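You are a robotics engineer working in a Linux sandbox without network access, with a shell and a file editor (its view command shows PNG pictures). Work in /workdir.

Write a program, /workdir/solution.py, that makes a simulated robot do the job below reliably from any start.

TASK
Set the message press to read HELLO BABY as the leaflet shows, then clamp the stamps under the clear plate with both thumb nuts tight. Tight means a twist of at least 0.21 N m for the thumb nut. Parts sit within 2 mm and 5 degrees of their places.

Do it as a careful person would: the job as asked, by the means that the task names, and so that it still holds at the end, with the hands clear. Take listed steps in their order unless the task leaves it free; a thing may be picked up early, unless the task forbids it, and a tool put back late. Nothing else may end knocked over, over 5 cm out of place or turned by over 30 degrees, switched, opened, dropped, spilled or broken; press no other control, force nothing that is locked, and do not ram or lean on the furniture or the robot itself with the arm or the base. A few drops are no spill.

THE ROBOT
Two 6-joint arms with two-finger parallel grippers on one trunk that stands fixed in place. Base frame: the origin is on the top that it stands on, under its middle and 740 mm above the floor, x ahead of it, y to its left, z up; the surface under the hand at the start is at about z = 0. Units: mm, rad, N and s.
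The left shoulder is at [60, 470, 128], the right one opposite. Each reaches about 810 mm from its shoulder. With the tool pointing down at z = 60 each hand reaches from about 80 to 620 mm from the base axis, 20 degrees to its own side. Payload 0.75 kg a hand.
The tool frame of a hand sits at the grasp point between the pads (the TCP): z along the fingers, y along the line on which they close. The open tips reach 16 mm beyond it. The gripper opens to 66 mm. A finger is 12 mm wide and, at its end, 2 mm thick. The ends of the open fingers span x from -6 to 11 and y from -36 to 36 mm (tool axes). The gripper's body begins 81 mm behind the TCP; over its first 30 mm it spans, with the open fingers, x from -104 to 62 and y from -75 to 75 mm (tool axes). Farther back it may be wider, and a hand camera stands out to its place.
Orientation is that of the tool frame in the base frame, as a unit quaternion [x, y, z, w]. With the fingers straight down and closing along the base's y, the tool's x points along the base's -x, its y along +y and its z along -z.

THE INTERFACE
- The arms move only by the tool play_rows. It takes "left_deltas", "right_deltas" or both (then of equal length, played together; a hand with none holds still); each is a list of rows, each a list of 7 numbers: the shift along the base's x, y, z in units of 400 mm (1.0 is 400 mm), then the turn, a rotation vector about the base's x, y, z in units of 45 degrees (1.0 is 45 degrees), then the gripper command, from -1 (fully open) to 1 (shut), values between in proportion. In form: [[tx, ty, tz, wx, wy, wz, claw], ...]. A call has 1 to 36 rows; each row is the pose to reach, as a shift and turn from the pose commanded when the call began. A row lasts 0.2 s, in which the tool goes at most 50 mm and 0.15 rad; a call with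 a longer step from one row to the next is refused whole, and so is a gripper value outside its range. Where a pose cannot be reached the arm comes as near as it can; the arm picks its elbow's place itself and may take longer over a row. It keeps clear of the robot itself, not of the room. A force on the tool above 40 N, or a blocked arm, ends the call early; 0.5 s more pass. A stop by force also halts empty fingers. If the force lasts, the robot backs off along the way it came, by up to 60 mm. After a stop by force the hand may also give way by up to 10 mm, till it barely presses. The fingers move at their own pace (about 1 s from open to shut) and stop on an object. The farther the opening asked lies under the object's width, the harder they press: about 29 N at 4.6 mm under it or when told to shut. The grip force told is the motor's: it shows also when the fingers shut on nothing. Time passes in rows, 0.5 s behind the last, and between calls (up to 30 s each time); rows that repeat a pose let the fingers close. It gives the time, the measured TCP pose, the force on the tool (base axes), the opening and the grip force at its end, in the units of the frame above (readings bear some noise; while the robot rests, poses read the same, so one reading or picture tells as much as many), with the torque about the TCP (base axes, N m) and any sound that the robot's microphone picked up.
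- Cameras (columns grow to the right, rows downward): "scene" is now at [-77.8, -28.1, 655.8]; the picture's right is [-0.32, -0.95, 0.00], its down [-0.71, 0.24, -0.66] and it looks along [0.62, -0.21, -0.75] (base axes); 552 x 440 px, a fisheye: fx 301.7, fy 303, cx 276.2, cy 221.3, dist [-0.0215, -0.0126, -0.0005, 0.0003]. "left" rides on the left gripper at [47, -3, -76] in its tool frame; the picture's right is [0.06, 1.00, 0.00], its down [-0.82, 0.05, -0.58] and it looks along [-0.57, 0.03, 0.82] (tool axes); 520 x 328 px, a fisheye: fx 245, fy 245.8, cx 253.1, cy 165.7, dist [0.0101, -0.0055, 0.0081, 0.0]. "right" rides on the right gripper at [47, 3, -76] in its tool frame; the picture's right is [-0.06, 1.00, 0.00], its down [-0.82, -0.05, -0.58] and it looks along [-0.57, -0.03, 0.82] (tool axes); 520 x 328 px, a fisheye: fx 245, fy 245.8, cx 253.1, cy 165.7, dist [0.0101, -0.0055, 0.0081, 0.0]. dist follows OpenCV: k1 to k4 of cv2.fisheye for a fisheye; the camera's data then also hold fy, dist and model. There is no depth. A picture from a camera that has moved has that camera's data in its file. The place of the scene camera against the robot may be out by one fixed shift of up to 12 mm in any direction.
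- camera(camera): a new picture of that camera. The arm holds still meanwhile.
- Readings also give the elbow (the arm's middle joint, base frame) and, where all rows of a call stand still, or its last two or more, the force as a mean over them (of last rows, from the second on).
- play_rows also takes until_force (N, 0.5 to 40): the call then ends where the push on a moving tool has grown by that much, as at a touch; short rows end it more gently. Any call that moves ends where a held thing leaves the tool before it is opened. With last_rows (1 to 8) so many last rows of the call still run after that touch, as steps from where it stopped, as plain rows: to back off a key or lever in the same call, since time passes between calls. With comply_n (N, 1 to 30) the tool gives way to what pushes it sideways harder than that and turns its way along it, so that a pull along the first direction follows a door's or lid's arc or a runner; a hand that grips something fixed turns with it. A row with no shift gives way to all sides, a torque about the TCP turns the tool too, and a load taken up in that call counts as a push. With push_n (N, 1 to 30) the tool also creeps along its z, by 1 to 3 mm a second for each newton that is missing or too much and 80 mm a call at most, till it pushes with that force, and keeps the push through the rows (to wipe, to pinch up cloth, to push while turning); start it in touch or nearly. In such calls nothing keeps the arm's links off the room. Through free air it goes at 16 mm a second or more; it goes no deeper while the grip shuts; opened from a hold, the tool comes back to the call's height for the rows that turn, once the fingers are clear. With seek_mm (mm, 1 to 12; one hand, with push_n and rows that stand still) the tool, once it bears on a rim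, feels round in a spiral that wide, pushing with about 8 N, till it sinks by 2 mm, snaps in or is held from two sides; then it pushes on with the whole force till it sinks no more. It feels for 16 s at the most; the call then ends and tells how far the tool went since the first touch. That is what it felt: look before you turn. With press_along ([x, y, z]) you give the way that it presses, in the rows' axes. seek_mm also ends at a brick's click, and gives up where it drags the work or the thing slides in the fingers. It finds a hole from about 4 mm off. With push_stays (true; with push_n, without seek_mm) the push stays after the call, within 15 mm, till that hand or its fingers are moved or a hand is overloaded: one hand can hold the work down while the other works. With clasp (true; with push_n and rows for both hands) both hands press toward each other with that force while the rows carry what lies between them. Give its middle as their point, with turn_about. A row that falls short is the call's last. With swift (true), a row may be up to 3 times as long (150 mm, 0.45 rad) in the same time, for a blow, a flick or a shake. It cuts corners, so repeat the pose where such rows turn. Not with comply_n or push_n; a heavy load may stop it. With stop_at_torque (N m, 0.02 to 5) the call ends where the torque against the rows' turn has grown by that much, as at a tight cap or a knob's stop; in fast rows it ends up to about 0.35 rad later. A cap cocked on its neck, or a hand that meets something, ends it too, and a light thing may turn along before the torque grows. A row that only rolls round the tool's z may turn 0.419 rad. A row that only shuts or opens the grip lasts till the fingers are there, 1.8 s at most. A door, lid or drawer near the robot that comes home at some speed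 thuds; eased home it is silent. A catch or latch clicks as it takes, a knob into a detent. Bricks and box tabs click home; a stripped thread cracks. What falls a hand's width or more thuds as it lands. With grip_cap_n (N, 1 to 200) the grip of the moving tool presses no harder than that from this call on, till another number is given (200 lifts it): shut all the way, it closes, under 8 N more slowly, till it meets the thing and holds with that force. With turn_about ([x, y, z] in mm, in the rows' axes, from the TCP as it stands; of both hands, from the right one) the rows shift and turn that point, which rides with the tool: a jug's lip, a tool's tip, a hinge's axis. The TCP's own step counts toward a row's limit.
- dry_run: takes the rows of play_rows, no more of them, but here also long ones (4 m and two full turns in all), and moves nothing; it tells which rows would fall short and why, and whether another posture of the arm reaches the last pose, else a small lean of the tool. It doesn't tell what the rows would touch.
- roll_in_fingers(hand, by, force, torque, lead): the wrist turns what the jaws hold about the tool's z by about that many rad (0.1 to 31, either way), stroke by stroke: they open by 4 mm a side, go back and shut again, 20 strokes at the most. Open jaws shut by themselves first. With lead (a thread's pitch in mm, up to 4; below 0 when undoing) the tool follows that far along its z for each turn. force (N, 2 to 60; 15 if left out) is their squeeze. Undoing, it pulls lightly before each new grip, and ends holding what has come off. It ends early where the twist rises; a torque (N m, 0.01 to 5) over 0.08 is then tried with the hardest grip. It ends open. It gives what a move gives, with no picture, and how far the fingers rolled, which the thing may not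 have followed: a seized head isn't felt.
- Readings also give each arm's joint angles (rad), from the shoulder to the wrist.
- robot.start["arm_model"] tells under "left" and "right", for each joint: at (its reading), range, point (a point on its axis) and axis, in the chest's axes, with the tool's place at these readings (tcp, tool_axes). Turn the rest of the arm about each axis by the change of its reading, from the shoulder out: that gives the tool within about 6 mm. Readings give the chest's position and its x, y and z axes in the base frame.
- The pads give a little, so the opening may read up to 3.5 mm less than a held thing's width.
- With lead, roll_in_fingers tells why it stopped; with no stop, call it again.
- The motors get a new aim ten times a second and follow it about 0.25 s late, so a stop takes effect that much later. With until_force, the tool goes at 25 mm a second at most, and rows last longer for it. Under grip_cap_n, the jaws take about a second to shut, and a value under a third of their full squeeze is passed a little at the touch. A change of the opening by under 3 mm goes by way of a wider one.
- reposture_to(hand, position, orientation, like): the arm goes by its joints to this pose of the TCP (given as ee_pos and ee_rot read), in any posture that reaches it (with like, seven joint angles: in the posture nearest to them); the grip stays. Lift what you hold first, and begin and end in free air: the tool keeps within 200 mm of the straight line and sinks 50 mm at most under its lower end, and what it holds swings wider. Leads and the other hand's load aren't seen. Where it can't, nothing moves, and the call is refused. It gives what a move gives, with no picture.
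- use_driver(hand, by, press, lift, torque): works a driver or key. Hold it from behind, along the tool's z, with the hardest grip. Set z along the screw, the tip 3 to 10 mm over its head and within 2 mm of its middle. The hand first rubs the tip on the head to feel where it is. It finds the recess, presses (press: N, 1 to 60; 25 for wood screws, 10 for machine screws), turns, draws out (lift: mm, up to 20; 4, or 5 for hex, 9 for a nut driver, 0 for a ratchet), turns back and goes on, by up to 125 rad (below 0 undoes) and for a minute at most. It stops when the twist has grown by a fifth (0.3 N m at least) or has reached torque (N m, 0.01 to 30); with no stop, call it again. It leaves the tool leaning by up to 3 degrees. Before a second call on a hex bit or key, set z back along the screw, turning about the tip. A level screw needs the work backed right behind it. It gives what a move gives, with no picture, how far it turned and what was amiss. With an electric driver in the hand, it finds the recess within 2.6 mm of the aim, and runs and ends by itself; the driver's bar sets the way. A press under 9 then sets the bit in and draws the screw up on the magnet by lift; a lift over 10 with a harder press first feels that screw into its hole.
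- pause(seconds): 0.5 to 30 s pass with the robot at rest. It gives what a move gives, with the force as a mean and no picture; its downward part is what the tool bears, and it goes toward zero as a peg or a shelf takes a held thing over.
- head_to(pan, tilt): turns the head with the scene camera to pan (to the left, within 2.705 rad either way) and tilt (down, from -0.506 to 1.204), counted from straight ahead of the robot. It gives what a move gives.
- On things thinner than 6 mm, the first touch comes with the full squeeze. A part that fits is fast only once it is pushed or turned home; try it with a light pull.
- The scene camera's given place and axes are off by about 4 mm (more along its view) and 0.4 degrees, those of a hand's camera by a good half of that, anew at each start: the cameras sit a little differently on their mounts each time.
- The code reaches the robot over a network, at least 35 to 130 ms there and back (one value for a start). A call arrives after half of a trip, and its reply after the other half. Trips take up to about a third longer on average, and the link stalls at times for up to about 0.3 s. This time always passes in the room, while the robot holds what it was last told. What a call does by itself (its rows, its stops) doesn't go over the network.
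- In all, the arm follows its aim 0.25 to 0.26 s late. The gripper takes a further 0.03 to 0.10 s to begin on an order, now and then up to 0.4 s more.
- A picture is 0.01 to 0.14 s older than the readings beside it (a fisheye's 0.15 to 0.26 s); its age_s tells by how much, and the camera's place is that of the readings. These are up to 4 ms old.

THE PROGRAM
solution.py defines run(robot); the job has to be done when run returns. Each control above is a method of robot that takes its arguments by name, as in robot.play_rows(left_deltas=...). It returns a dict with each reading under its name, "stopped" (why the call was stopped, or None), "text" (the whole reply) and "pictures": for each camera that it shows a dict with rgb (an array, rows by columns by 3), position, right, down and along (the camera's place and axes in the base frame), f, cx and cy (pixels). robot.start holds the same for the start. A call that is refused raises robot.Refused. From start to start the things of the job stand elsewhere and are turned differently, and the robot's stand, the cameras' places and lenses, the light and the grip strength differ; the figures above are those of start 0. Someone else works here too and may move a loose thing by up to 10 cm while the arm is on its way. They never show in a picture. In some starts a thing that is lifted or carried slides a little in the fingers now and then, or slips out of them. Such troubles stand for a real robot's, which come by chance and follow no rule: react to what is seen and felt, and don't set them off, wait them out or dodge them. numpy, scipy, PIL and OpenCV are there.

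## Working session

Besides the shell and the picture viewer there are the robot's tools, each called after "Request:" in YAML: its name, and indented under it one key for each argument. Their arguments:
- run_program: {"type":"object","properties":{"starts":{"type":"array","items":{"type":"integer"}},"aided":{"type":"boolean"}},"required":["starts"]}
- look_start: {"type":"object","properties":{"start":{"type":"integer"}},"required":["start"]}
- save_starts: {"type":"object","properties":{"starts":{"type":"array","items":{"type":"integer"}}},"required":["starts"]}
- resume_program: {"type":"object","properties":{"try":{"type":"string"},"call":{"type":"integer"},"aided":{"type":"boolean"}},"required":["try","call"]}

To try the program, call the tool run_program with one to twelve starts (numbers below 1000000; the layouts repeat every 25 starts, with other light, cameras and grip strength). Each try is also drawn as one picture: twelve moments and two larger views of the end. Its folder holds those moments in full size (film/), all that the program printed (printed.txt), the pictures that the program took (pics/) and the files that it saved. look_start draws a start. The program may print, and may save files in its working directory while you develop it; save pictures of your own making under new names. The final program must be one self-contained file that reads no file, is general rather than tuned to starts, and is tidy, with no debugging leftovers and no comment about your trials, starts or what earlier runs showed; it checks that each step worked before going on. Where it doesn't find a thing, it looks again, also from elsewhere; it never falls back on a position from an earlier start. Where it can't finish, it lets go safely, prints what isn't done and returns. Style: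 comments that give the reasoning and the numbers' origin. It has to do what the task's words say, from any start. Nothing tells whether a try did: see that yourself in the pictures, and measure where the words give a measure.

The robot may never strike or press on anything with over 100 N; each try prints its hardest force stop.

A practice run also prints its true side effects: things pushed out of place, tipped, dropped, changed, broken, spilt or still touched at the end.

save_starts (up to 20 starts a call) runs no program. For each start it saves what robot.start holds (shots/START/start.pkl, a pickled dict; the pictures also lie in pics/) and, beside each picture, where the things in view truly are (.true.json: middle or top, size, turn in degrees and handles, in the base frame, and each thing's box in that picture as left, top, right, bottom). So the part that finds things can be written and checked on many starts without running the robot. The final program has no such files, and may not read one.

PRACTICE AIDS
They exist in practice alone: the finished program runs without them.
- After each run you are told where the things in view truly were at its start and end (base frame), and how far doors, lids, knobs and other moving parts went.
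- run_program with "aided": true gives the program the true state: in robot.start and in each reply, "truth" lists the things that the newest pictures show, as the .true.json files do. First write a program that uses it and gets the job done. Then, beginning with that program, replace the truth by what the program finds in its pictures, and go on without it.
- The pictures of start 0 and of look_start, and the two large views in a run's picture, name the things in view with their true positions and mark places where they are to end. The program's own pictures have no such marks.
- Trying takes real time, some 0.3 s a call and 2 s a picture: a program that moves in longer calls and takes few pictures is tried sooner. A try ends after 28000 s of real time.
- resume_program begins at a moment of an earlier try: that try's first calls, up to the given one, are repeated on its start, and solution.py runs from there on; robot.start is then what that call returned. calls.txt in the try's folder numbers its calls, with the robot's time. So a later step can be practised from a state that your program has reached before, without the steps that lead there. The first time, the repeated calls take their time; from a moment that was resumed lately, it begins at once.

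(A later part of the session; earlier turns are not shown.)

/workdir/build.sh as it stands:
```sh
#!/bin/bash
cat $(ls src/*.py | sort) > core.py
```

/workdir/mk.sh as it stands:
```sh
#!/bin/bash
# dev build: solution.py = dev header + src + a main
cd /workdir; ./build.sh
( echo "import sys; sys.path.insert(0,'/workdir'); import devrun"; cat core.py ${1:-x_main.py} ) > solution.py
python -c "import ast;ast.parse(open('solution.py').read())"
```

Request:
run_program:
  starts: [112,113,114,115,116,117,118,119,120,121,122,123]

```text
start 112: the program ran to its end; ended at 1001 s after 653 calls; force stops 0; side effects: none; picture: runs/025_start112/film.png
truly, at the start (base frame, mm): letter b stamp middle [169.0, 235.0, 11.0], turned 3.0 degrees; letter o stamp middle [258.0, 105.0, 15.0], turned -90.0 degrees; letter y stamp middle [148.0, 95.0, 11.0], turned 122.0 degrees; letter l stamp middle [440.0, 59.0, 11.0], turned -95.0 degrees; letter a stamp middle [400.0, -218.0, 11.0], turned 158.0 degrees; letter e stamp middle [372.0, -454.0, 11.0], turned 6.0 degrees; letter l stamp middle [326.0, -272.0, 11.0], turned -58.0 degrees; letter h stamp middle [387.0, -346.0, 11.0], turned 67.0 degrees; letter b stamp middle [179.0, -326.0, 11.0], turned -171.0 degrees; clamp plate middle [398.0, 196.0, 18.0], turned 98.0 degrees; thumb nut middle [122.0, -150.0, 8.0], turned 91.0 degrees; thumb nut middle [450.0, -43.0, 8.0], turned -74.0 degrees; press frame middle [295.0, -130.0, 28.0], turned -90.0 degrees; letter r stamp middle [312.0, -317.0, 15.0], turned -90.0 degrees; letter f stamp middle [258.0, 57.0, 15.0], turned -90.0 degrees; letter v stamp middle [258.0, -365.0, 15.0], turned -90.0 degrees
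truly, at the end (base frame, mm): letter b stamp middle [273.0, -143.0, 22.0], turned -90.0 degrees; letter o stamp middle [316.0, -182.0, 22.0], turned 90.0 degrees; letter y stamp middle [273.0, -168.0, 22.0], turned -90.0 degrees; letter l stamp middle [317.0, -156.0, 22.0], turned -90.0 degrees; letter a stamp middle [273.0, -118.0, 22.0], turned -90.0 degrees; letter e stamp middle [317.0, -105.0, 22.0], turned -90.0 degrees; letter l stamp middle [317.0, -130.0, 22.0], turned -90.0 degrees; letter h stamp middle [317.0, -79.0, 22.0], turned 90.0 degrees; letter b stamp middle [273.0, -92.0, 22.0], turned -90.0 degrees; clamp plate middle [295.0, -131.0, 51.0], turned 90.0 degrees; thumb nut middle [295.0, -46.0, 46.0], turned 98.0 degrees; thumb nut middle [294.0, -214.0, 46.0], turned 49.0 degrees; letter v stamp middle [258.0, -365.0, 15.0], turned -90.0 degrees; letter r stamp middle [312.0, -317.0, 15.0], turned -90.0 degrees; press frame middle [295.0, -130.0, 28.0], turned -90.0 degrees
the stamp B is no longer where it was
the nut at y = 84 withstands 0.41 N m
the nut at y = -84 withstands 0.50 N m
the nut at y = -84 withstands 0.43 N m
the nut at y = 84 withstands 0.43 N m
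DONE

start 113: the program ran to its end; ended at 788 s after 493 calls; force stops 0; side effects: none; picture: runs/025_start113/film.png
truly, at the start (base frame, mm): letter b stamp middle [183.0, 320.0, 11.0], turned -104.0 degrees; letter o stamp middle [146.0, 4.0, 11.0], turned -68.0 degrees; letter y stamp middle [397.0, 30.0, 11.0], turned 67.0 degrees; letter l stamp middle [93.0, 130.0, 11.0], turned -147.0 degrees; letter a stamp middle [175.0, 226.0, 11.0], turned -68.0 degrees; letter e stamp middle [386.0, -369.0, 11.0], turned -138.0 degrees; letter l stamp middle [276.0, -401.0, 11.0], turned 1.0 degrees; letter h stamp middle [401.0, -319.0, 11.0], turned 115.0 degrees; letter b stamp middle [430.0, -83.0, 11.0], turned 68.0 degrees; clamp plate middle [480.0, 176.0, 18.0], turned 16.0 degrees; thumb nut middle [144.0, -72.0, 8.0], turned 8.0 degrees; thumb nut middle [435.0, -256.0, 8.0], turned -141.0 degrees; press frame middle [295.0, -30.0, 28.0], turned -90.0 degrees; letter r stamp middle [312.0, -217.0, 15.0], turned -90.0 degrees; leaflet middle [590.0, -125.0, 133.0], turned -91.0 degrees; letter v stamp middle [258.0, -265.0, 15.0], turned -90.0 degrees
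truly, at the end (base frame, mm): letter b stamp middle [273.0, -43.0, 22.0], turned -90.0 degrees; letter o stamp middle [316.0, -81.0, 22.0], turned -90.0 degrees; letter y stamp middle [272.0, -69.0, 22.0], turned -90.0 degrees; letter l stamp middle [316.0, -56.0, 22.0], turned -90.0 degrees; letter a stamp middle [273.0, -17.0, 22.0], turned -90.0 degrees; letter e stamp middle [317.0, -5.0, 22.0], turned -90.0 degrees; letter l stamp middle [317.0, -31.0, 22.0], turned -91.0 degrees; letter h stamp middle [317.0, 21.0, 22.0], turned 90.0 degrees; letter b stamp middle [273.0, 8.0, 22.0], turned -90.0 degrees; clamp plate middle [295.0, -31.0, 51.0], turned 90.0 degrees; thumb nut middle [295.0, 54.0, 46.0], turned -79.0 degrees; thumb nut middle [294.0, -114.0, 46.0], turned -84.0 degrees; letter v stamp middle [258.0, -265.0, 15.0], turned -90.0 degrees; letter r stamp middle [312.0, -217.0, 15.0], turned -90.0 degrees; letter f stamp middle [258.0, 157.0, 15.0], turned -90.0 degrees
the stamp E is no longer where it was
the nut at y = 84 withstands 0.39 N m
the nut at y = -84 withstands 0.44 N m
the nut at y = -84 withstands 0.49 N m
the nut at y = 84 withstands 0.40 N m
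DONE

start 114: the program ran to its end; ended at 960 s after 566 calls; force stops 0; side effects: none; picture: runs/025_start114/film.png
truly, at the start (base frame, mm): letter b stamp middle [462.0, 43.0, 11.0], turned -115.0 degrees; letter o stamp middle [383.0, 104.0, 11.0], turned 125.0 degrees; letter y stamp middle [355.0, 36.0, 11.0], turned -46.0 degrees; letter l stamp middle [420.0, -131.0, 11.0], turned -113.0 degrees; letter a stamp middle [442.0, -58.0, 11.0], turned 111.0 degrees; letter e stamp middle [475.0, -381.0, 11.0], turned -59.0 degrees; letter l stamp middle [140.0, -259.0, 11.0], turned 129.0 degrees; letter h stamp middle [475.0, -130.0, 11.0], turned 89.0 degrees; letter b stamp middle [374.0, -92.0, 11.0], turned -165.0 degrees; clamp plate middle [220.0, 237.0, 18.0], turned -159.0 degrees; thumb nut middle [476.0, -450.0, 8.0], turned 2.0 degrees; thumb nut middle [405.0, -503.0, 8.0], turned -130.0 degrees; letter f stamp middle [258.0, 57.0, 15.0], turned -90.0 degrees; press frame middle [295.0, -130.0, 28.0], turned -90.0 degrees; letter r stamp middle [312.0, -317.0, 15.0], turned -90.0 degrees; letter v stamp middle [258.0, -365.0, 15.0], turned -90.0 degrees
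truly, at the end (base frame, mm): letter b stamp middle [273.0, -143.0, 22.0], turned -90.0 degrees; letter o stamp middle [317.0, -182.0, 22.0], turned 90.0 degrees; letter y stamp middle [273.0, -169.0, 22.0], turned -90.0 degrees; letter l stamp middle [317.0, -131.0, 22.0], turned -90.0 degrees; letter a stamp middle [273.0, -118.0, 22.0], turned -90.0 degrees; letter e stamp middle [317.0, -105.0, 22.0], turned -90.0 degrees; letter l stamp middle [317.0, -156.0, 22.0], turned -90.0 degrees; letter h stamp middle [317.0, -79.0, 22.0], turned 90.0 degrees; letter b stamp middle [273.0, -92.0, 22.0], turned -91.0 degrees; clamp plate middle [295.0, -131.0, 51.0], turned 90.0 degrees; thumb nut middle [295.0, -46.0, 46.0], turned -41.0 degrees; thumb nut middle [294.0, -214.0, 46.0], turned -174.0 degrees; letter v stamp middle [258.0, -365.0, 15.0], turned -90.0 degrees; letter r stamp middle [312.0, -317.0, 15.0], turned -90.0 degrees; press frame middle [295.0, -130.0, 28.0], turned -90.0 degrees
the stamp H is no longer where it was
the nut at y = 84 withstands 0.40 N m
the nut at y = -84 withstands 0.40 N m
the nut at y = -84 withstands 0.43 N m
the nut at y = 84 withstands 0.47 N m
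DONE

start 115: the program ran to its end; ended at 985 s after 568 calls; force stops 0; side effects: none; picture: runs/025_start115/film.png
truly, at the start (base frame, mm): letter b stamp middle [432.0, -14.0, 11.0], turned 167.0 degrees; letter o stamp middle [176.0, 64.0, 11.0], turned -51.0 degrees; letter y stamp middle [172.0, 119.0, 11.0], turned -148.0 degrees; letter l stamp middle [428.0, 85.0, 11.0], turned 171.0 degrees; letter a stamp middle [429.0, -83.0, 11.0], turned -46.0 degrees; letter e stamp middle [405.0, -488.0, 11.0], turned 116.0 degrees; letter l stamp middle [440.0, -217.0, 11.0], turned 5.0 degrees; letter h stamp middle [373.0, -250.0, 11.0], turned -167.0 degrees; letter b stamp middle [136.0, -316.0, 11.0], turned -114.0 degrees; clamp plate middle [372.0, 234.0, 18.0], turned -5.0 degrees; thumb nut middle [480.0, 42.0, 8.0], turned -174.0 degrees; thumb nut middle [86.0, -163.0, 8.0], turned 76.0 degrees; press frame middle [295.0, -130.0, 28.0], turned -90.0 degrees; letter r stamp middle [312.0, -317.0, 15.0], turned -90.0 degrees; letter f stamp middle [258.0, 57.0, 15.0], turned -90.0 degrees; letter v stamp middle [258.0, -365.0, 15.0], turned -90.0 degrees
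truly, at the end (base frame, mm): letter b stamp middle [273.0, -143.0, 22.0], turned -90.0 degrees; letter o stamp middle [317.0, -182.0, 22.0], turned -90.0 degrees; letter y stamp middle [273.0, -169.0, 22.0], turned -90.0 degrees; letter l stamp middle [317.0, -156.0, 22.0], turned -90.0 degrees; letter a stamp middle [273.0, -117.0, 22.0], turned -90.0 degrees; letter e stamp middle [317.0, -105.0, 22.0], turned -90.0 degrees; letter l stamp middle [317.0, -130.0, 22.0], turned -90.0 degrees; letter h stamp middle [317.0, -79.0, 22.0], turned -90.0 degrees; letter b stamp middle [273.0, -92.0, 22.0], turned -90.0 degrees; clamp plate middle [295.0, -131.0, 51.0], turned -91.0 degrees; thumb nut middle [294.0, -214.0, 46.0], turned -41.0 degrees; thumb nut middle [295.0, -46.0, 46.0], turned 53.0 degrees; letter v stamp middle [258.0, -365.0, 15.0], turned -90.0 degrees; letter r stamp middle [312.0, -317.0, 15.0], turned -90.0 degrees; press frame middle [295.0, -130.0, 28.0], turned -90.0 degrees
the stamp L is no longer where it was
the nut at y = 84 withstands 0.44 N m
the nut at y = -84 withstands 0.41 N m
the nut at y = -84 withstands 0.48 N m
the nut at y = 84 withstands 0.43 N m
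DONE

start 116: the program ran to its end; ended at 1169 s after 617 calls; force stops 0; side effects: none; picture: runs/025_start116/film.png
truly, at the start (base frame, mm): letter b stamp middle [30.0, 149.0, 11.0], turned -79.0 degrees; letter o stamp middle [-37.0, 373.0, 11.0], turned -78.0 degrees; letter y stamp middle [260.0, 442.0, 11.0], turned -65.0 degrees; letter l stamp middle [338.0, 144.0, 11.0], turned 74.0 degrees; letter a stamp middle [55.0, 213.0, 11.0], turned 166.0 degrees; letter e stamp middle [80.0, -100.0, 11.0], turned -21.0 degrees; letter l stamp middle [353.0, -106.0, 11.0], turned -82.0 degrees; letter h stamp middle [96.0, 0.0, 11.0], turned 120.0 degrees; letter b stamp middle [333.0, -233.0, 11.0], turned -129.0 degrees; clamp plate middle [310.0, 303.0, 18.0], turned -75.0 degrees; thumb nut middle [425.0, -175.0, 8.0], turned -86.0 degrees; thumb nut middle [284.0, -111.0, 8.0], turned 133.0 degrees; letter f stamp middle [158.0, 257.0, 15.0], turned -90.0 degrees; leaflet middle [510.0, 78.0, 133.0], turned -96.0 degrees; press frame middle [195.0, 70.0, 28.0], turned -90.0 degrees; letter v stamp middle [158.0, -165.0, 15.0], turned -90.0 degrees
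truly, at the end (base frame, mm): letter b stamp middle [173.0, 108.0, 22.0], turned -91.0 degrees; letter o stamp middle [217.0, 18.0, 22.0], turned -90.0 degrees; letter y stamp middle [173.0, 32.0, 22.0], turned -90.0 degrees; letter l stamp middle [217.0, 70.0, 22.0], turned -90.0 degrees; letter a stamp middle [173.0, 83.0, 22.0], turned -90.0 degrees; letter e stamp middle [217.0, 95.0, 22.0], turned -90.0 degrees; letter l stamp middle [217.0, 44.0, 22.0], turned -90.0 degrees; letter h stamp middle [217.0, 121.0, 22.0], turned -90.0 degrees; letter b stamp middle [173.0, 57.0, 22.0], turned -90.0 degrees; clamp plate middle [196.0, 70.0, 51.0], turned -90.0 degrees; thumb nut middle [194.0, -14.0, 46.0], turned 49.0 degrees; thumb nut middle [196.0, 154.0, 46.0], turned -178.0 degrees; letter f stamp middle [158.0, 257.0, 15.0], turned -90.0 degrees; letter v stamp middle [158.0, -165.0, 15.0], turned -90.0 degrees; letter r stamp middle [212.0, -117.0, 15.0], turned -90.0 degrees
the stamp H is no longer where it was
the left arm was stopped: out of reach
the left arm was stopped: out of reach
the nut at y = 84 withstands 0.42 N m
the nut at y = -84 withstands 0.38 N m
the nut at y = -84 withstands 0.47 N m
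the nut at y = 84 withstands 0.41 N m
DONE

start 117: the program ran to its end; ended at 978 s after 532 calls; force stops 0; side effects: none; picture: runs/025_start117/film.png
truly, at the start (base frame, mm): letter b stamp middle [419.0, 132.0, 11.0], turned 147.0 degrees; letter o stamp middle [218.0, 155.0, 12.0], turned 142.0 degrees; letter y stamp middle [75.0, 98.0, 11.0], turned 113.0 degrees; letter l stamp middle [162.0, 253.0, 11.0], turned -56.0 degrees; letter a stamp middle [383.0, -19.0, 11.0], turned 54.0 degrees; letter e stamp middle [431.0, 22.0, 11.0], turned -30.0 degrees; letter l stamp middle [367.0, -139.0, 11.0], turned -164.0 degrees; letter h stamp middle [75.0, -295.0, 11.0], turned 129.0 degrees; letter b stamp middle [56.0, -169.0, 11.0], turned -118.0 degrees; clamp plate middle [367.0, 294.0, 18.0], turned -90.0 degrees; thumb nut middle [309.0, -158.0, 8.0], turned 59.0 degrees; thumb nut middle [423.0, -290.0, 8.0], turned -161.0 degrees; press frame middle [245.0, 20.0, 28.0], turned -90.0 degrees; letter r stamp middle [262.0, -167.0, 15.0], turned -90.0 degrees; letter v stamp middle [208.0, -215.0, 15.0], turned -90.0 degrees; letter f stamp middle [208.0, 207.0, 15.0], turned -90.0 degrees
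truly, at the end (base frame, mm): letter b stamp middle [224.0, 58.0, 22.0], turned -90.0 degrees; letter o stamp middle [267.0, -32.0, 22.0], turned -90.0 degrees; letter y stamp middle [223.0, -19.0, 22.0], turned -90.0 degrees; letter l stamp middle [267.0, -6.0, 22.0], turned -90.0 degrees; letter a stamp middle [223.0, 33.0, 22.0], turned -90.0 degrees; letter e stamp middle [267.0, 45.0, 22.0], turned -91.0 degrees; letter l stamp middle [267.0, 20.0, 22.0], turned -90.0 degrees; letter h stamp middle [267.0, 71.0, 22.0], turned -91.0 degrees; letter b stamp middle [223.0, 7.0, 22.0], turned -90.0 degrees; clamp plate middle [245.0, 20.0, 51.0], turned -90.0 degrees; thumb nut middle [246.0, 104.0, 46.0], turned -180.0 degrees; thumb nut middle [244.0, -64.0, 46.0], turned -86.0 degrees; letter v stamp middle [208.0, -215.0, 15.0], turned -90.0 degrees; letter f stamp middle [208.0, 207.0, 15.0], turned -90.0 degrees; letter r stamp middle [262.0, -167.0, 15.0], turned -90.0 degrees
the left arm does not reach [273. -38.  60.]
the nut at y = 84 withstands 0.39 N m
the nut at y = -84 withstands 0.39 N m
the nut at y = -84 withstands 0.45 N m
the nut at y = 84 withstands 0.44 N m
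DONE

start 118: the program ran to its end; ended at 907 s after 507 calls; force stops 0; side effects: none; picture: runs/025_start118/film.png
truly, at the start (base frame, mm): letter b stamp middle [378.0, 154.0, 11.0], turned 178.0 degrees; letter o stamp middle [272.0, 380.0, 11.0], turned 0.0 degrees; letter y stamp middle [390.0, 95.0, 11.0], turned -120.0 degrees; letter l stamp middle [431.0, 24.0, 11.0], turned 102.0 degrees; letter a stamp middle [363.0, -5.0, 11.0], turned 121.0 degrees; letter e stamp middle [197.0, -328.0, 11.0], turned 43.0 degrees; letter l stamp middle [371.0, -351.0, 11.0], turned 53.0 degrees; letter h stamp middle [336.0, -141.0, 11.0], turned 63.0 degrees; letter b stamp middle [363.0, -286.0, 11.0], turned -68.0 degrees; clamp plate middle [358.0, 336.0, 18.0], turned -85.0 degrees; thumb nut middle [396.0, -160.0, 8.0], turned -53.0 degrees; thumb nut middle [351.0, -235.0, 8.0], turned 120.0 degrees; letter r stamp middle [262.0, -167.0, 15.0], turned -90.0 degrees; press frame middle [245.0, 20.0, 28.0], turned -90.0 degrees; letter f stamp middle [208.0, 207.0, 15.0], turned -90.0 degrees; leaflet middle [579.0, -35.0, 133.0], turned -90.0 degrees
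truly, at the end (base frame, mm): letter b stamp middle [223.0, 58.0, 22.0], turned -90.0 degrees; letter o stamp middle [267.0, -32.0, 22.0], turned -91.0 degrees; letter y stamp middle [223.0, -18.0, 22.0], turned -90.0 degrees; letter l stamp middle [267.0, -6.0, 22.0], turned -90.0 degrees; letter a stamp middle [223.0, 33.0, 22.0], turned -90.0 degrees; letter e stamp middle [267.0, 45.0, 22.0], turned -90.0 degrees; letter l stamp middle [267.0, 20.0, 22.0], turned -90.0 degrees; letter h stamp middle [267.0, 71.0, 22.0], turned -90.0 degrees; letter b stamp middle [223.0, 7.0, 22.0], turned -90.0 degrees; clamp plate middle [245.0, 19.0, 51.0], turned -91.0 degrees; thumb nut middle [246.0, 104.0, 46.0], turned 50.0 degrees; thumb nut middle [244.0, -64.0, 46.0], turned 99.0 degrees; letter v stamp middle [208.0, -215.0, 15.0], turned -90.0 degrees; letter f stamp middle [208.0, 207.0, 15.0], turned -90.0 degrees; letter r stamp middle [262.0, -167.0, 15.0], turned -90.0 degrees
the nut at y = 84 withstands 0.39 N m
the nut at y = -84 withstands 0.42 N m
the nut at y = -84 withstands 0.42 N m
the nut at y = 84 withstands 0.40 N m
DONE

start 119: the program ran to its end; ended at 810 s after 484 calls; force stops 0; side effects: none; picture: runs/025_start119/film.png
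truly, at the start (base frame, mm): letter b stamp middle [109.0, 76.0, 11.0], turned 78.0 degrees; letter o stamp middle [405.0, 45.0, 11.0], turned -67.0 degrees; letter y stamp middle [510.0, 14.0, 11.0], turned 87.0 degrees; letter l stamp middle [184.0, 285.0, 11.0], turned -91.0 degrees; letter a stamp middle [420.0, -42.0, 11.0], turned -163.0 degrees; letter e stamp middle [457.0, -280.0, 11.0], turned 99.0 degrees; letter l stamp middle [404.0, -280.0, 11.0], turned -19.0 degrees; letter h stamp middle [247.0, -177.0, 11.0], turned -95.0 degrees; letter b stamp middle [395.0, -199.0, 11.0], turned -70.0 degrees; clamp plate middle [466.0, 194.0, 18.0], turned -3.0 degrees; thumb nut middle [164.0, -70.0, 8.0], turned -9.0 degrees; thumb nut middle [233.0, -399.0, 8.0], turned 93.0 degrees; press frame middle [295.0, -30.0, 28.0], turned -90.0 degrees; letter r stamp middle [312.0, -217.0, 15.0], turned -90.0 degrees; letter f stamp middle [258.0, 157.0, 15.0], turned -90.0 degrees; letter v stamp middle [258.0, -265.0, 15.0], turned -90.0 degrees
truly, at the end (base frame, mm): letter b stamp middle [272.0, 8.0, 22.0], turned -90.0 degrees; letter o stamp middle [316.0, -81.0, 22.0], turned -90.0 degrees; letter y stamp middle [273.0, -68.0, 22.0], turned -90.0 degrees; letter l stamp middle [316.0, -56.0, 22.0], turned -90.0 degrees; letter a stamp middle [273.0, -17.0, 22.0], turned -90.0 degrees; letter e stamp middle [316.0, -5.0, 22.0], turned -90.0 degrees; letter l stamp middle [316.0, -30.0, 22.0], turned -90.0 degrees; letter h stamp middle [316.0, 21.0, 22.0], turned -90.0 degrees; letter b stamp middle [272.0, -43.0, 22.0], turned -90.0 degrees; clamp plate middle [295.0, -30.0, 51.0], turned -90.0 degrees; thumb nut middle [294.0, 54.0, 46.0],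 turned -39.0 degrees; thumb nut middle [294.0, -114.0, 46.0], turned 47.0 degrees; letter v stamp middle [258.0, -265.0, 15.0], turned -90.0 degrees; letter r stamp middle [312.0, -217.0, 15.0], turned -90.0 degrees; letter f stamp middle [258.0, 157.0, 15.0], turned -90.0 degrees
the nut at y = 84 withstands 0.40 N m
the nut at y = -84 withstands 0.39 N m
the nut at y = -84 withstands 0.41 N m
the nut at y = 84 withstands 0.42 N m
DONE

start 120: the program ran to its end; ended at 865 s after 532 calls; force stops 0; side effects: none; picture: runs/025_start120/film.png
truly, at the start (base frame, mm): letter b stamp middle [434.0, 36.0, 11.0], turned 148.0 degrees; letter o stamp middle [94.0, 110.0, 11.0], turned -143.0 degrees; letter y stamp middle [285.0, 320.0, 11.0], turned 53.0 degrees; letter l stamp middle [370.0, 132.0, 11.0], turned -58.0 degrees; letter a stamp middle [479.0, 89.0, 11.0], turned -15.0 degrees; letter e stamp middle [142.0, -117.0, 11.0], turned 136.0 degrees; letter l stamp middle [388.0, -202.0, 11.0], turned 31.0 degrees; letter h stamp middle [198.0, -361.0, 11.0], turned -13.0 degrees; letter b stamp middle [486.0, -36.0, 11.0], turned -159.0 degrees; clamp plate middle [545.0, 241.0, 18.0], turned 177.0 degrees; thumb nut middle [179.0, -20.0, 8.0], turned 107.0 degrees; thumb nut middle [394.0, -266.0, 8.0], turned -132.0 degrees; press frame middle [295.0, -30.0, 28.0], turned -90.0 degrees; letter r stamp middle [312.0, -217.0, 15.0], turned -90.0 degrees; letter f stamp middle [258.0, 157.0, 15.0], turned -90.0 degrees; letter v stamp middle [258.0, -265.0, 15.0], turned -90.0 degrees
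truly, at the end (base frame, mm): letter b stamp middle [273.0, 9.0, 22.0], turned -90.0 degrees; letter o stamp middle [316.0, -81.0, 22.0], turned -90.0 degrees; letter y stamp middle [273.0, -68.0, 22.0], turned -90.0 degrees; letter l stamp middle [317.0, -55.0, 22.0], turned -91.0 degrees; letter a stamp middle [273.0, -17.0, 22.0], turned -90.0 degrees; letter e stamp middle [317.0, -4.0, 22.0], turned -90.0 degrees; letter l stamp middle [317.0, -30.0, 22.0], turned -90.0 degrees; letter h stamp middle [317.0, 21.0, 22.0], turned 90.0 degrees; letter b stamp middle [273.0, -42.0, 22.0], turned -91.0 degrees; clamp plate middle [294.0, -30.0, 51.0], turned -90.0 degrees; thumb nut middle [296.0, 54.0, 46.0], turned 3.0 degrees; thumb nut middle [294.0, -114.0, 46.0], turned -83.0 degrees; letter v stamp middle [258.0, -265.0, 15.0], turned -90.0 degrees; letter r stamp middle [312.0, -217.0, 15.0], turned -90.0 degrees; letter f stamp middle [258.0, 157.0, 15.0], turned -90.0 degrees
the nut at y = 84 withstands 0.36 N m
the nut at y = -84 withstands 0.39 N m
the nut at y = -84 withstands 0.41 N m
the nut at y = 84 withstands 0.44 N m
DONE

start 121: the program ran to its end; ended at 783 s after 469 calls; force stops 0; side effects: none; picture: runs/025_start121/film.png
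truly, at the start (base frame, mm): letter b stamp middle [398.0, 127.0, 11.0], turned -8.0 degrees; letter o stamp middle [346.0, 107.0, 11.0], turned 144.0 degrees; letter y stamp middle [348.0, 509.0, 11.0], turned -64.0 degrees; letter l stamp middle [370.0, 183.0, 11.0], turned -159.0 degrees; letter a stamp middle [435.0, 392.0, 11.0], turned -100.0 degrees; letter e stamp middle [326.0, -75.0, 11.0], turned 144.0 degrees; letter l stamp middle [213.0, -279.0, 11.0], turned 118.0 degrees; letter h stamp middle [362.0, 32.0, 11.0], turned -72.0 degrees; letter b stamp middle [453.0, -77.0, 11.0], turned -110.0 degrees; clamp plate middle [364.0, 365.0, 18.0], turned -90.0 degrees; thumb nut middle [363.0, -158.0, 8.0], turned 81.0 degrees; thumb nut middle [114.0, -20.0, 8.0], turned 90.0 degrees; letter r stamp middle [262.0, -67.0, 15.0], turned -90.0 degrees; letter v stamp middle [208.0, -115.0, 15.0], turned -90.0 degrees; press frame middle [245.0, 120.0, 28.0], turned -90.0 degrees; leaflet middle [585.0, 64.0, 133.0], turned -90.0 degrees
truly, at the end (base frame, mm): letter b stamp middle [223.0, 159.0, 22.0], turned -90.0 degrees; letter o stamp middle [266.0, 69.0, 22.0], turned 90.0 degrees; letter y stamp middle [222.0, 81.0, 22.0], turned -90.0 degrees; letter l stamp middle [266.0, 120.0, 22.0], turned -90.0 degrees; letter a stamp middle [222.0, 133.0, 22.0], turned -90.0 degrees; letter e stamp middle [266.0, 146.0, 22.0], turned -90.0 degrees; letter l stamp middle [266.0, 94.0, 22.0], turned -90.0 degrees; letter h stamp middle [266.0, 171.0, 22.0], turned -90.0 degrees; letter b stamp middle [222.0, 107.0, 22.0], turned -90.0 degrees; clamp plate middle [244.0, 121.0, 51.0], turned -90.0 degrees; thumb nut middle [244.0, 36.0, 46.0], turned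 98.0 degrees; thumb nut middle [245.0, 204.0, 46.0], turned -46.0 degrees; letter f stamp middle [208.0, 307.0, 15.0], turned -90.0 degrees; press frame middle [244.0, 120.0, 28.0], turned -90.0 degrees; letter v stamp middle [208.0, -115.0, 15.0], turned -90.0 degrees
the nut at y = 84 withstands 0.41 N m
the nut at y = -84 withstands 0.40 N m
the nut at y = -84 withstands 0.43 N m
the nut at y = 84 withstands 0.48 N m
DONE

start 122: the program ran to its end; ended at 858 s after 535 calls; force stops 0; side effects: none; picture: runs/025_start122/film.png
truly, at the start (base frame, mm): letter b stamp middle [161.0, 11.0, 11.0], turned -39.0 degrees; letter o stamp middle [248.0, 333.0, 11.0], turned 180.0 degrees; letter y stamp middle [90.0, 254.0, 11.0], turned -89.0 degrees; letter l stamp middle [150.0, 126.0, 11.0], turned -81.0 degrees; letter a stamp middle [468.0, 9.0, 11.0], turned 79.0 degrees; letter e stamp middle [474.0, -98.0, 11.0], turned -19.0 degrees; letter l stamp middle [157.0, -266.0, 11.0], turned -95.0 degrees; letter h stamp middle [400.0, -259.0, 11.0], turned -99.0 degrees; letter b stamp middle [55.0, -89.0, 11.0], turned 95.0 degrees; clamp plate middle [462.0, 255.0, 18.0], turned 176.0 degrees; thumb nut middle [126.0, -130.0, 8.0], turned -66.0 degrees; thumb nut middle [416.0, -74.0, 8.0], turned -151.0 degrees; press frame middle [295.0, -30.0, 28.0], turned -90.0 degrees; letter r stamp middle [312.0, -217.0, 15.0], turned -90.0 degrees; letter f stamp middle [258.0, 157.0, 15.0], turned -90.0 degrees; letter v stamp middle [258.0, -265.0, 15.0], turned -90.0 degrees
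truly, at the end (base frame, mm): letter b stamp middle [273.0, 8.0, 22.0], turned -90.0 degrees; letter o stamp middle [317.0, -82.0, 22.0], turned -90.0 degrees; letter y stamp middle [273.0, -69.0, 22.0], turned -90.0 degrees; letter l stamp middle [317.0, -56.0, 22.0], turned -90.0 degrees; letter a stamp middle [273.0, -18.0, 22.0], turned -90.0 degrees; letter e stamp middle [317.0, -5.0, 22.0], turned -90.0 degrees; letter l stamp middle [317.0, -31.0, 22.0], turned -90.0 degrees; letter h stamp middle [317.0, 20.0, 22.0], turned -90.0 degrees; letter b stamp middle [273.0, -43.0, 22.0], turned -91.0 degrees; clamp plate middle [295.0, -31.0, 51.0], turned 89.0 degrees; thumb nut middle [296.0, 54.0, 46.0], turned -42.0 degrees; thumb nut middle [294.0, -114.0, 46.0], turned 96.0 degrees; letter v stamp middle [258.0, -265.0, 15.0], turned -90.0 degrees; letter r stamp middle [312.0, -217.0, 15.0], turned -90.0 degrees; letter f stamp middle [258.0, 157.0, 15.0], turned -90.0 degrees
the nut at y = 84 withstands 0.44 N m
the nut at y = -84 withstands 0.42 N m
the nut at y = -84 withstands 0.40 N m
the nut at y = 84 withstands 0.40 N m
DONE

start 123: the program ran to its end; ended at 1046 s after 639 calls; force stops 0; side effects: none; picture: runs/025_start123/film.png
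truly, at the start (base frame, mm): letter b stamp middle [328.0, 334.0, 11.0], turned 16.0 degrees; letter o stamp middle [94.0, 48.0, 11.0], turned -133.0 degrees; letter y stamp middle [431.0, 320.0, 11.0], turned 143.0 degrees; letter l stamp middle [119.0, 215.0, 11.0], turned 10.0 degrees; letter a stamp middle [455.0, -60.0, 11.0], turned 46.0 degrees; letter e stamp middle [414.0, -281.0, 11.0], turned -173.0 degrees; letter l stamp middle [168.0, -15.0, 11.0], turned -45.0 degrees; letter h stamp middle [55.0, -196.0, 11.0], turned 94.0 degrees; letter b stamp middle [399.0, -216.0, 11.0], turned -119.0 degrees; clamp plate middle [436.0, 117.0, 18.0], turned -69.0 degrees; thumb nut middle [112.0, -310.0, 8.0], turned -67.0 degrees; thumb nut middle [469.0, -122.0, 8.0], turned -124.0 degrees; letter v stamp middle [258.0, -265.0, 15.0], turned -90.0 degrees; letter r stamp middle [312.0, -217.0, 15.0], turned -90.0 degrees; letter f stamp middle [258.0, 157.0, 15.0], turned -90.0 degrees
truly, at the end (base frame, mm): letter b stamp middle [273.0, -43.0, 22.0], turned -90.0 degrees; letter o stamp middle [317.0, -82.0, 22.0], turned -90.0 degrees; letter y stamp middle [273.0, -69.0, 22.0], turned -90.0 degrees; letter l stamp middle [317.0, -56.0, 22.0], turned -90.0 degrees; letter a stamp middle [273.0, -17.0, 22.0], turned -90.0 degrees; letter e stamp middle [317.0, -5.0, 22.0], turned -90.0 degrees; letter l stamp middle [317.0, -31.0, 22.0], turned -90.0 degrees; letter h stamp middle [317.0, 20.0, 22.0], turned 90.0 degrees; letter b stamp middle [273.0, 8.0, 22.0], turned -90.0 degrees; clamp plate middle [295.0, -31.0, 51.0], turned 90.0 degrees; thumb nut middle [294.0, -114.0, 46.0], turned -132.0 degrees; thumb nut middle [296.0, 54.0, 46.0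], turned 49.0 degrees; letter v stamp middle [258.0, -265.0, 15.0], turned -90.0 degrees; letter r stamp middle [312.0, -217.0, 15.0], turned -90.0 degrees; letter f stamp middle [258.0, 157.0, 15.0], turned -90.0 degrees
the nut at y = 84 withstands 0.40 N m
the nut at y = -84 withstands 0.46 N m
the nut at y = -84 withstands 0.44 N m
the nut at y = 84 withstands 0.45 N m
DONE
```

```bash
cd /workdir; grep -h -B2 "seated? plate" runs/025*/notes.txt | grep -E "  plate|seated" | cut -c1-110; for s in 116 117; do echo == $s; grep -B7 -A6 -E "TROUBLE.*reach" runs/025_start$s/notes.txt | cut -c1-190; done
```

```text
[c365 v122 t511]   plate 0.86
[c365 v122 t511] seated? plate [-0.01 -0.35  0.04  0.68 -5.6   1.04]
[c266 v89 t381]   plate 0.86
[c266 v89 t381] seated? plate [ 0.22 -0.56  0.05  0.71 -0.38  8.06]
[c339 v104 t536]   plate 0.87
[c339 v104 t536] seated? plate [ 0.35 -0.46  0.02 -0.04  0.55 -2.54]
[c297 v95 t446]   plate 0.82
[c297 v95 t446] seated? plate [-0.23 -0.38  0.34  4.85  6.73 -1.08]
[c318 v98 t531]   plate 0.85
[c318 v98 t531] seated? plate [ 0.95  0.07  0.04 -0.93  5.23  1.26]
[c291 v96 t457]   plate 0.85
[c291 v96 t457] seated? plate [  0.27   0.17   0.14  -0.55 -11.3    6.58]
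[c269 v94 t403]   plate 0.83
[c269 v94 t403] seated? plate [-0.07 -0.44  0.08 -1.31 -5.58  3.78]
[c267 v93 t403]   plate 0.79
[c267 v93 t403] seated? plate [ 0.17 -0.09  0.1   0.85  6.85 -0.96]
[c260 v88 t407]   plate 0.87
[c260 v88 t407] seated? plate [-0.5  -0.15  0.12 -5.18 -1.12  1.97]
[c265 v91 t373]   plate 0.84
[c265 v91 t373] seated? plate [-0.08  0.32 -0.11  0.25 -5.39 -0.18]
[c304 v111 t426]   plate 0.8
[c304 v111 t426] seated? plate [-0.13 -0.64 -0.27  1.88  5.67 -1.43]
[c404 v153 t620]   plate 0.72
[c404 v153 t620] seated? plate [ 0.1  -0.38 -0.05 -2.73  4.38 -2.93]
== 116
[c166 v55 t290]   load 0.69 0.69 [ 0.13  0.25 -0.28  1.61 -5.19  1.78] 24.9 [0.69, 0.75]
[c166 v55 t290]   press 0.79 233 [ 1.09 -0.42  0.12  1.26  5.06 -0.71]
[c166 v55 t290] insert [  0.51   1.21  -0.19   1.58 -20.34   6.91] 1.7
[c169 v56 t293]   press 0.86 269 [ 0.24 -0.32 -0.08  1.68  6.64 -1.44]
[c169 v56 t293] seated? stamp L L 0.97 0.72 [-0.13 -0.02 -0.06  8.71  0.96 -0.19]
[c169 v56 t293] checkpoint 169
[c169 v56 t293] MOVE stamp O [-37.64 375.64   0.06] left 9.36 40.7 True [213.01  20.74]
[c171 v56 t302] TROUBLE the left arm was stopped: out of reach
[c173 v56 t305] checkpoint 173
[c173 v56 t305] MOVE stamp O [-37.64 375.64   0.06] left 9.01 40.7 True [213.01  20.74]
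[c176 v56 t315] TROUBLE the left arm was stopped: out of reach
[c178 v56 t318] checkpoint 178
[c178 v56 t318] MOVE stamp O [-37.64 375.64   0.06] left 16.87 40.7 False [ 60. 280.]
[c181 v57 t328]   upright O O 0.98 0.88 0.25
[c181 v57 t328] measure stamp O [ -0.7    1.81  -1.35 -12.82   1.76  -8.61]
[c183 v57 t332]   lower 2.33 0.32 2.9
[c184 v57 t333]   lower -0.41 -0.09 2.5
== 117
[c154 v55 t253] MOVE stamp O [221.59 156.25   0.07] left 2.65 35.7 True [272.77 -32.52]
[c157 v56 t258]   upright O O 0.96 0.58 0.99
[c157 v56 t258] measure stamp O [  0.02  -0.05   1.44 -10.74   3.7   -1.49]
[c159 v56 t261]   lower 1.8 -0.19 2.0
[c160 v56 t262]   lower 0.04 -0.14 1.8
[c161 v56 t263] gripped stamp O 24.8 -1.09
[c163 v57 t265]   load 0.46 0.87 [  -0.1    -5.85   -0.18 -252.83    6.76    6.91] 24.8 [0.46, 0.47, 0.87]
[c163 v57 t265] TROUBLE the left arm does not reach [273. -38.  60.]
[c167 v58 t271]   load 0.85 0.85 [ 0.01  0.03  0.15 -4.14  2.73 -5.59] 24.8 [0.85, 0.85, 0.85]
[c168 v58 t273]   down 1 -0.05
[c169 v58 t274]   down 4 2.95
[c172 v58 t278] checkpoint 172
[c172 v58 t278] MOVE stamp O [140.04 160.4   -1.07] left 1.17 40.7 True [272.77 -32.52]
[c175 v59 t287]   upright O O 0.98 0.89 0.35
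```

```bash
cd /workdir && for f in runs/025*/notes.txt; do echo "$f attempts: $(grep -o 'attempt [0-9]*' $f | sort | uniq -c | awk '{printf "%s:%s ",$3,$1}') moves $(grep -c MOVE $f) tipped $(grep -c tipped $f)"; done; grep -h "  press" runs/025*/notes.txt | awk '{print $5}' | sort -n | head -20 | xargs; grep -h "  load" runs/025*/notes.txt | awk '{print $6}' | sort -n | head -20 | xargs; grep -h "seated? stamp" runs/025*/notes.txt | awk '{print $8}' | sort -n | head -20 | xargs;  grep -h "seated? stamp" runs/025*/notes.txt | awk '{print $9}' | sort -n | head -20 | xargs; grep -h "  nut" runs/025*/notes.txt | awk '{print $5}' | sort -n | head -20 | xargs; grep -h "calibrate" runs/025*/notes.txt | awk '{print $7}' | sort -n | head -20 | xargs
```

```text
runs/025_start112/notes.txt attempts: 0:12 1:5 2:3 3:1 4:1 5:1  moves 18 tipped 0
runs/025_start113/notes.txt attempts: 0:12  moves 13 tipped 0
runs/025_start114/notes.txt attempts: 0:12  moves 17 tipped 0
runs/025_start115/notes.txt attempts: 0:12  moves 16 tipped 0
runs/025_start116/notes.txt attempts: 0:12  moves 19 tipped 0
runs/025_start117/notes.txt attempts: 0:12 1:1 2:1  moves 14 tipped 0
runs/025_start118/notes.txt attempts: 0:12 1:2  moves 13 tipped 0
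runs/025_start119/notes.txt attempts: 0:12 1:1 2:1  moves 12 tipped 0
runs/025_start120/notes.txt attempts: 0:12  moves 13 tipped 0
runs/025_start121/notes.txt attempts: 0:12 1:1  moves 12 tipped 0
runs/025_start122/notes.txt attempts: 0:12 1:4 2:1 3:1 4:1  moves 12 tipped 0
runs/025_start123/notes.txt attempts: 0:12 1:1  moves 12 tipped 0
0.66 0.67 0.68 0.68 0.68 0.69 0.69 0.69 0.7 0.7 0.7 0.7 0.7 0.7 0.71 0.71 0.71 0.71 0.72 0.72
0.5 0.5 0.5 0.51 0.53 0.53 0.53 0.53 0.54 0.54 0.55 0.55 0.55 0.57 0.57 0.57 0.58 0.59 0.59 0.59
0.94 0.95 0.95 0.95 0.95 0.95 0.96 0.96 0.96 0.96 0.96 0.96 0.96 0.96 0.96 0.96 0.96 0.96 0.96 0.96
0.62 0.63 0.66 0.66 0.66 0.66 0.67 0.67 0.67 0.67 0.68 0.68 0.69 0.69 0.69 0.7 0.7 0.7 0.7 0.7
0.78 0.8 0.81 0.82 0.82 0.82 0.82 0.82 0.82 0.83 0.83 0.84 0.84 0.84 0.84 0.84 0.84 0.84 0.85 0.85
0.73 0.75 0.76 0.76 0.77 0.77 0.78 0.78 0.78 0.78 0.78 0.79 0.79 0.79 0.8 0.8 0.8 0.8 0.8 0.8
```

```bash
cd /workdir && for s in 112 122; do echo == $s; grep -E "MOVE|attempt|insert|seated\? (st|pl)" runs/025_start$s/notes.txt | cut -c1-140 | awk '/MOVE/{if(n>1)printf "%s",buf; buf="";n=0} /attempt/{n++} {buf=buf $0 "\n"} END{if(n>1)printf "%s",buf}'; done
```

```text
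== 112
[c59 v24 t108] MOVE stamp H [ 390.37 -338.72    0.1 ] right 1.57 40.7 True [318.61 -72.29]
[c71 v27 t125] attempt 0 3.17
[c73 v28 t126] insert [-1.23  1.12  4.78 10.24 -4.3   2.94] 3.6
[c75 v29 t128] insert [-1.06  1.19  4.69 11.16 -6.63 -1.8 ] 6.4
[c77 v30 t129] attempt 1 3.21
[c79 v31 t131] insert [ 1.62 -1.08  4.86  4.25  9.58 -5.63] 3.58
[c81 v32 t132] insert [ 2.04 -0.29  4.87  6.92 12.04 -1.08] 7.33
[c83 v33 t133] attempt 2 3.17
[c85 v34 t135] insert [ 1.35 -1.37  4.82  4.81  4.02 -3.52] 4.3
[c87 v35 t136] insert [ 1.62 -0.37  4.78  9.88  1.64 -2.29] 6.56
[c89 v36 t138] attempt 3 3.01
[c91 v37 t139] insert [-1.24  0.25  4.71  7.55 -5.41  2.83] 4.15
[c93 v38 t141] insert [ -1.1    0.71   4.77  16.24 -16.12  -3.77] 7.55
[c95 v39 t142] attempt 4 3.23
[c97 v40 t144] insert [-1.18 -1.21  4.72  2.68  1.62 -2.83] 3.57
[c99 v41 t145] insert [-1.19 -1.09  4.6   2.64  4.18 -1.46] 6.37
[c101 v42 t146] attempt 5 3.24
[c103 v43 t148] insert [ -0.1   -0.63   0.59 -21.65  12.4   -6.28] -0.45
[c105 v44 t149] insert [  0.01  -0.63   0.25 -20.88  17.12 -10.96] 0.0
[c108 v45 t152] seated? stamp H H 0.98 0.77 [ 0.13  0.03 -0.08  5.08  1.1  10.24]
[c108 v45 t152] MOVE stamp E [ 376.42 -446.51    0.04] right 1.13 40.7 True [318.7  -97.86]
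[c120 v48 t171] attempt 0 4.11
[c122 v49 t172] insert [ 1.09  2.4   5.57 13.6  -5.92  0.06] 4.73
[c124 v50 t174] insert [  1.37   2.73   5.54  16.01 -17.2    6.97] 7.62
[c126 v51 t175] attempt 1 4.44
[c128 v52 t177] insert [-0.03 -0.12  2.41 -1.43 -8.49 -2.47] 0.56
[c130 v53 t178] insert [  0.09   0.07   0.84  -8.39 -13.2   -1.95] -0.38
[c133 v54 t181] seated? stamp E E 0.98 0.85 [-0.07 -0.35 -0.06 -7.13  4.72 11.47]
[c194 v71 t272] MOVE stamp O [258.04 111.91   0.06] right 5.54 40.7 True [ 318.97 -174.57]
[c205 v74 t295] attempt 0 3.41
[c207 v75 t297] insert [-1.63 -0.73  5.52 -4.83  1.82  5.46] 4.85
[c209 v76 t298] insert [ -1.73  -1.1    5.5  -10.64  -0.7    8.15] 8.0
[c211 v77 t300] attempt 1 3.58
[c213 v78 t301] insert [ 0.5  -0.04  0.75 -3.13 -9.29 -2.76] -0.83
[c215 v79 t302] insert [  0.74  -0.13   0.32 -10.09 -22.11  -1.46] 0.34
[c218 v80 t305] seated? stamp O O 0.97 0.85 [-0.2  -0.1   0.16 -2.29  1.66 -1.79]
[c365 v122 t511] MOVE nut [ 122.7  -145.94    0.14] right 0.48 41.4 True [296.55 -39.5 ]
[c377 v125 t527] attempt 0 27.22
[c379 v126 t529] insert [ 1.08 -0.39  4.52  0.57  1.17  0.43] 4.35
[c381 v127 t530] insert [ 1.53 -0.23  4.59  2.56 -7.11  2.78] 7.73
[c383 v128 t532] attempt 1 27.05
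[c385 v129 t533] insert [ 0.71 -0.84  4.55 -1.37  0.61 -2.5 ] 1.86
[c387 v130 t535] insert [ 0.91 -0.75  4.68 -0.5  -5.43 -3.47] 5.64
[c389 v131 t536] attempt 2 27.04
[c391 v132 t538] insert [ 0.19 -0.02  3.97  0.25 -4.99 -4.7 ] 0.68
[c393 v133 t539] insert [-0.87 -0.22  0.63 -0.6   3.99 -2.1 ] 2.92
[c395 v134 t540] insert [-0.9  -0.25  0.61 -2.    8.83 -2.45] 2.33
[c497 v143 t731] MOVE nut [451.23 -34.44   0.01] right 1.09 41.4 True [ 297.13 -207.5 ]
[c510 v146 t759] attempt 0 22.45
[c512 v147 t761] insert [-1.28  0.57  5.51 -0.47  3.86  0.22] 5.62
[c514 v148 t762] insert [-2.09 -0.8   4.35 20.08 -6.37  1.34] 9.25
[c516 v149 t764] attempt 1 22.16
[c518 v150 t765] insert [ 0.91 -0.5   5.06 -1.29 -1.9   8.3 ] 4.54
[c520 v151 t766] insert [ 0.34 -1.03  4.83 11.27 -1.    8.9 ] 8.26
[c522 v152 t768] attempt 2 21.38
[c524 v153 t770] insert [0.03 1.43 2.24 3.46 2.16 3.78] 0.07
[c526 v154 t771] insert [ 0.26  1.52  0.93 17.39 -8.34 -1.16] 0.82
== 122
[c138 v50 t210] MOVE stamp O [253.32 334.82   0.07] left 3.49 40.7 True [320.45 -80.42]
[c151 v53 t232] attempt 0 4.26
[c153 v54 t234] insert [ 1.89  1.24  5.17  2.45 -1.76 -7.25] 3.54
[c155 v55 t235] insert [ 1.75  1.26  5.1   2.24 -4.92 -6.93] 6.52
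[c157 v56 t236] attempt 1 4.48
[c159 v57 t238] insert [ 1.14  1.24  5.08  6.83 -2.42  0.54] 4.94
[c161 v58 t239] insert [-0.36  0.13 -0.42 -4.88 -2.05  2.39] 1.15
[c163 v59 t240] insert [ -0.37   0.1   -0.48 -10.58  -3.23   2.29] 0.88
[c166 v60 t243] seated? stamp O O 0.96 0.85 [ 0.25 -0.21  0.04  0.41  1.79  3.91]
[c206 v73 t302] MOVE stamp B [ 59.2  -88.14   0.03] left 2.59 40.7 True [276.8  -41.79]
[c218 v76 t328] attempt 0 3.78
[c220 v77 t330] insert [-0.8  -0.75  5.43 -6.93 -4.87 -6.81] 5.44
[c222 v78 t331] insert [-0.61 -0.46  4.9  -5.58 -5.44 -5.55] 8.57
[c224 v79 t333] attempt 1 4.22
[c226 v80 t334] insert [-0.96 -3.1   5.23 -7.28  0.98 -0.65] 5.09
[c228 v81 t336] insert [ -0.91  -3.35   5.3  -10.     2.64  -3.62] 8.54
[c230 v82 t337] attempt 2 4.35
[c232 v83 t339] insert [ 0.41 -0.16  4.49  0.43 12.29 -0.23] 3.35
[c234 v84 t340] insert [ 0.01 -0.03  4.25 -3.55 23.08  5.62] 5.14
[c236 v85 t342] attempt 3 4.18
[c238 v86 t343] insert [ 1.58  0.62  4.6  -4.67  3.4   2.45] 2.85
[c240 v87 t344] insert [  1.71   0.11   4.84 -12.67   3.04   1.08] 6.91
[c242 v88 t346] attempt 4 4.26
[c244 v89 t348] insert [-0.55 -0.04  4.46 -0.57  5.04  0.32] 1.68
[c246 v90 t349] insert [ -0.42  -0.23   0.26 -14.49   6.91  -0.87] 0.19
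[c248 v91 t350] insert [ -0.54  -0.43   0.16 -19.41  12.82  -2.16] -0.92
[c251 v92 t353] seated? stamp B B 0.96 0.81 [-0.25  0.07  0.05  4.44  1.73 -4.76]
[c251 v92 t353] MOVE stamp Y [ 95.2  256.59   0.03] left 2.71 40.7 True [276.63 -67.36]
[c263 v95 t374] attempt 0 5.82
[c265 v96 t375] insert [  2.45  -1.37   4.24   0.2  -17.5   -4.57] 5.34
[c267 v97 t376] insert [  2.73  -2.98   3.8   -3.47 -20.91  -1.83] 8.44
[c269 v98 t378] attempt 1 6.55
[c271 v99 t379] insert [-0.25 -0.55  2.51 -0.28 -2.16  8.56] 1.28
[c273 v100 t381] insert [-0.32 -0.05  1.57  8.08 -3.87  0.85] 1.84
[c276 v101 t384] seated? stamp Y Y 0.95 0.76 [-0.23  0.18  0.01  1.1   1.61 -9.32]
[c279 v102 t393] seated? stamp H H 0.96 0.8 [ 0.   -0.23 -0.06 -1.24 -5.82  9.63]
[c279 v102 t393] seated? stamp E E 0.99 0.75 [-0.03 -0.23 -0.05 -1.05 -4.47 -7.92]
[c279 v102 t393] seated? stamp L L 0.98 0.73 [  0.27   0.46  -0.08   6.64   1.   -14.32]
[c279 v102 t393] seated? stamp L L 0.97 0.67 [  0.2   -0.29  -0.08  -5.79 -10.03 -14.55]
[c279 v102 t393] seated? stamp O O 0.98 0.88 [  0.57  -0.04  -0.01  -4.49 -10.24   3.69]
[c279 v102 t393] seated? stamp B B 0.98 0.77 [-0.15 -0.1  -0.11  1.83  9.06  7.17]
[c279 v102 t393] seated? stamp A A 0.99 0.76 [-0.29 -0.06 -0.06  1.8   7.43  4.01]
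[c279 v102 t393] seated? stamp B B 0.99 0.8 [-0.36  0.16 -0.03  7.65  9.9  16.68]
[c279 v102 t393] seated? stamp Y Y 0.96 0.69 [ -0.74  -0.03   0.07 -11.2   13.97   3.25]
[c279 v102 t393] MOVE plate [467.38 256.66   0.41] left 0.7 42.4 True [298.83 -29.14]
[c291 v105 t415] attempt 0 35.0
[c293 v106 t416] insert [ 0.08 -2.82 19.17 -7.23  1.4  -3.79] 7.61
[c295 v107 t418] insert [ 0.68 -2.33 15.37 -5.95 -7.08 -2.69] 9.44
[c297 v108 t420] attempt 1 34.77
[c299 v109 t421] insert [-0.55  1.    5.72 42.58 -1.73 -0.6 ] -3.42
[c301 v110 t423] insert [-0.14 -0.43  0.14 -0.4   0.3  -1.53] 2.08
[c304 v111 t426] seated? plate [-0.13 -0.64 -0.27  1.88  5.67 -1.43]
```

```bash
cd /workdir && grep chance= x_drop.py && ./mk.sh x_drop.py && rm -f runs/025_start*/check.pkl && echo built
```

```text
        chance={'Stamp':0.0,'Plate':0.6,'Nut':0.0}.get(type(t).__name__,0)
built
```

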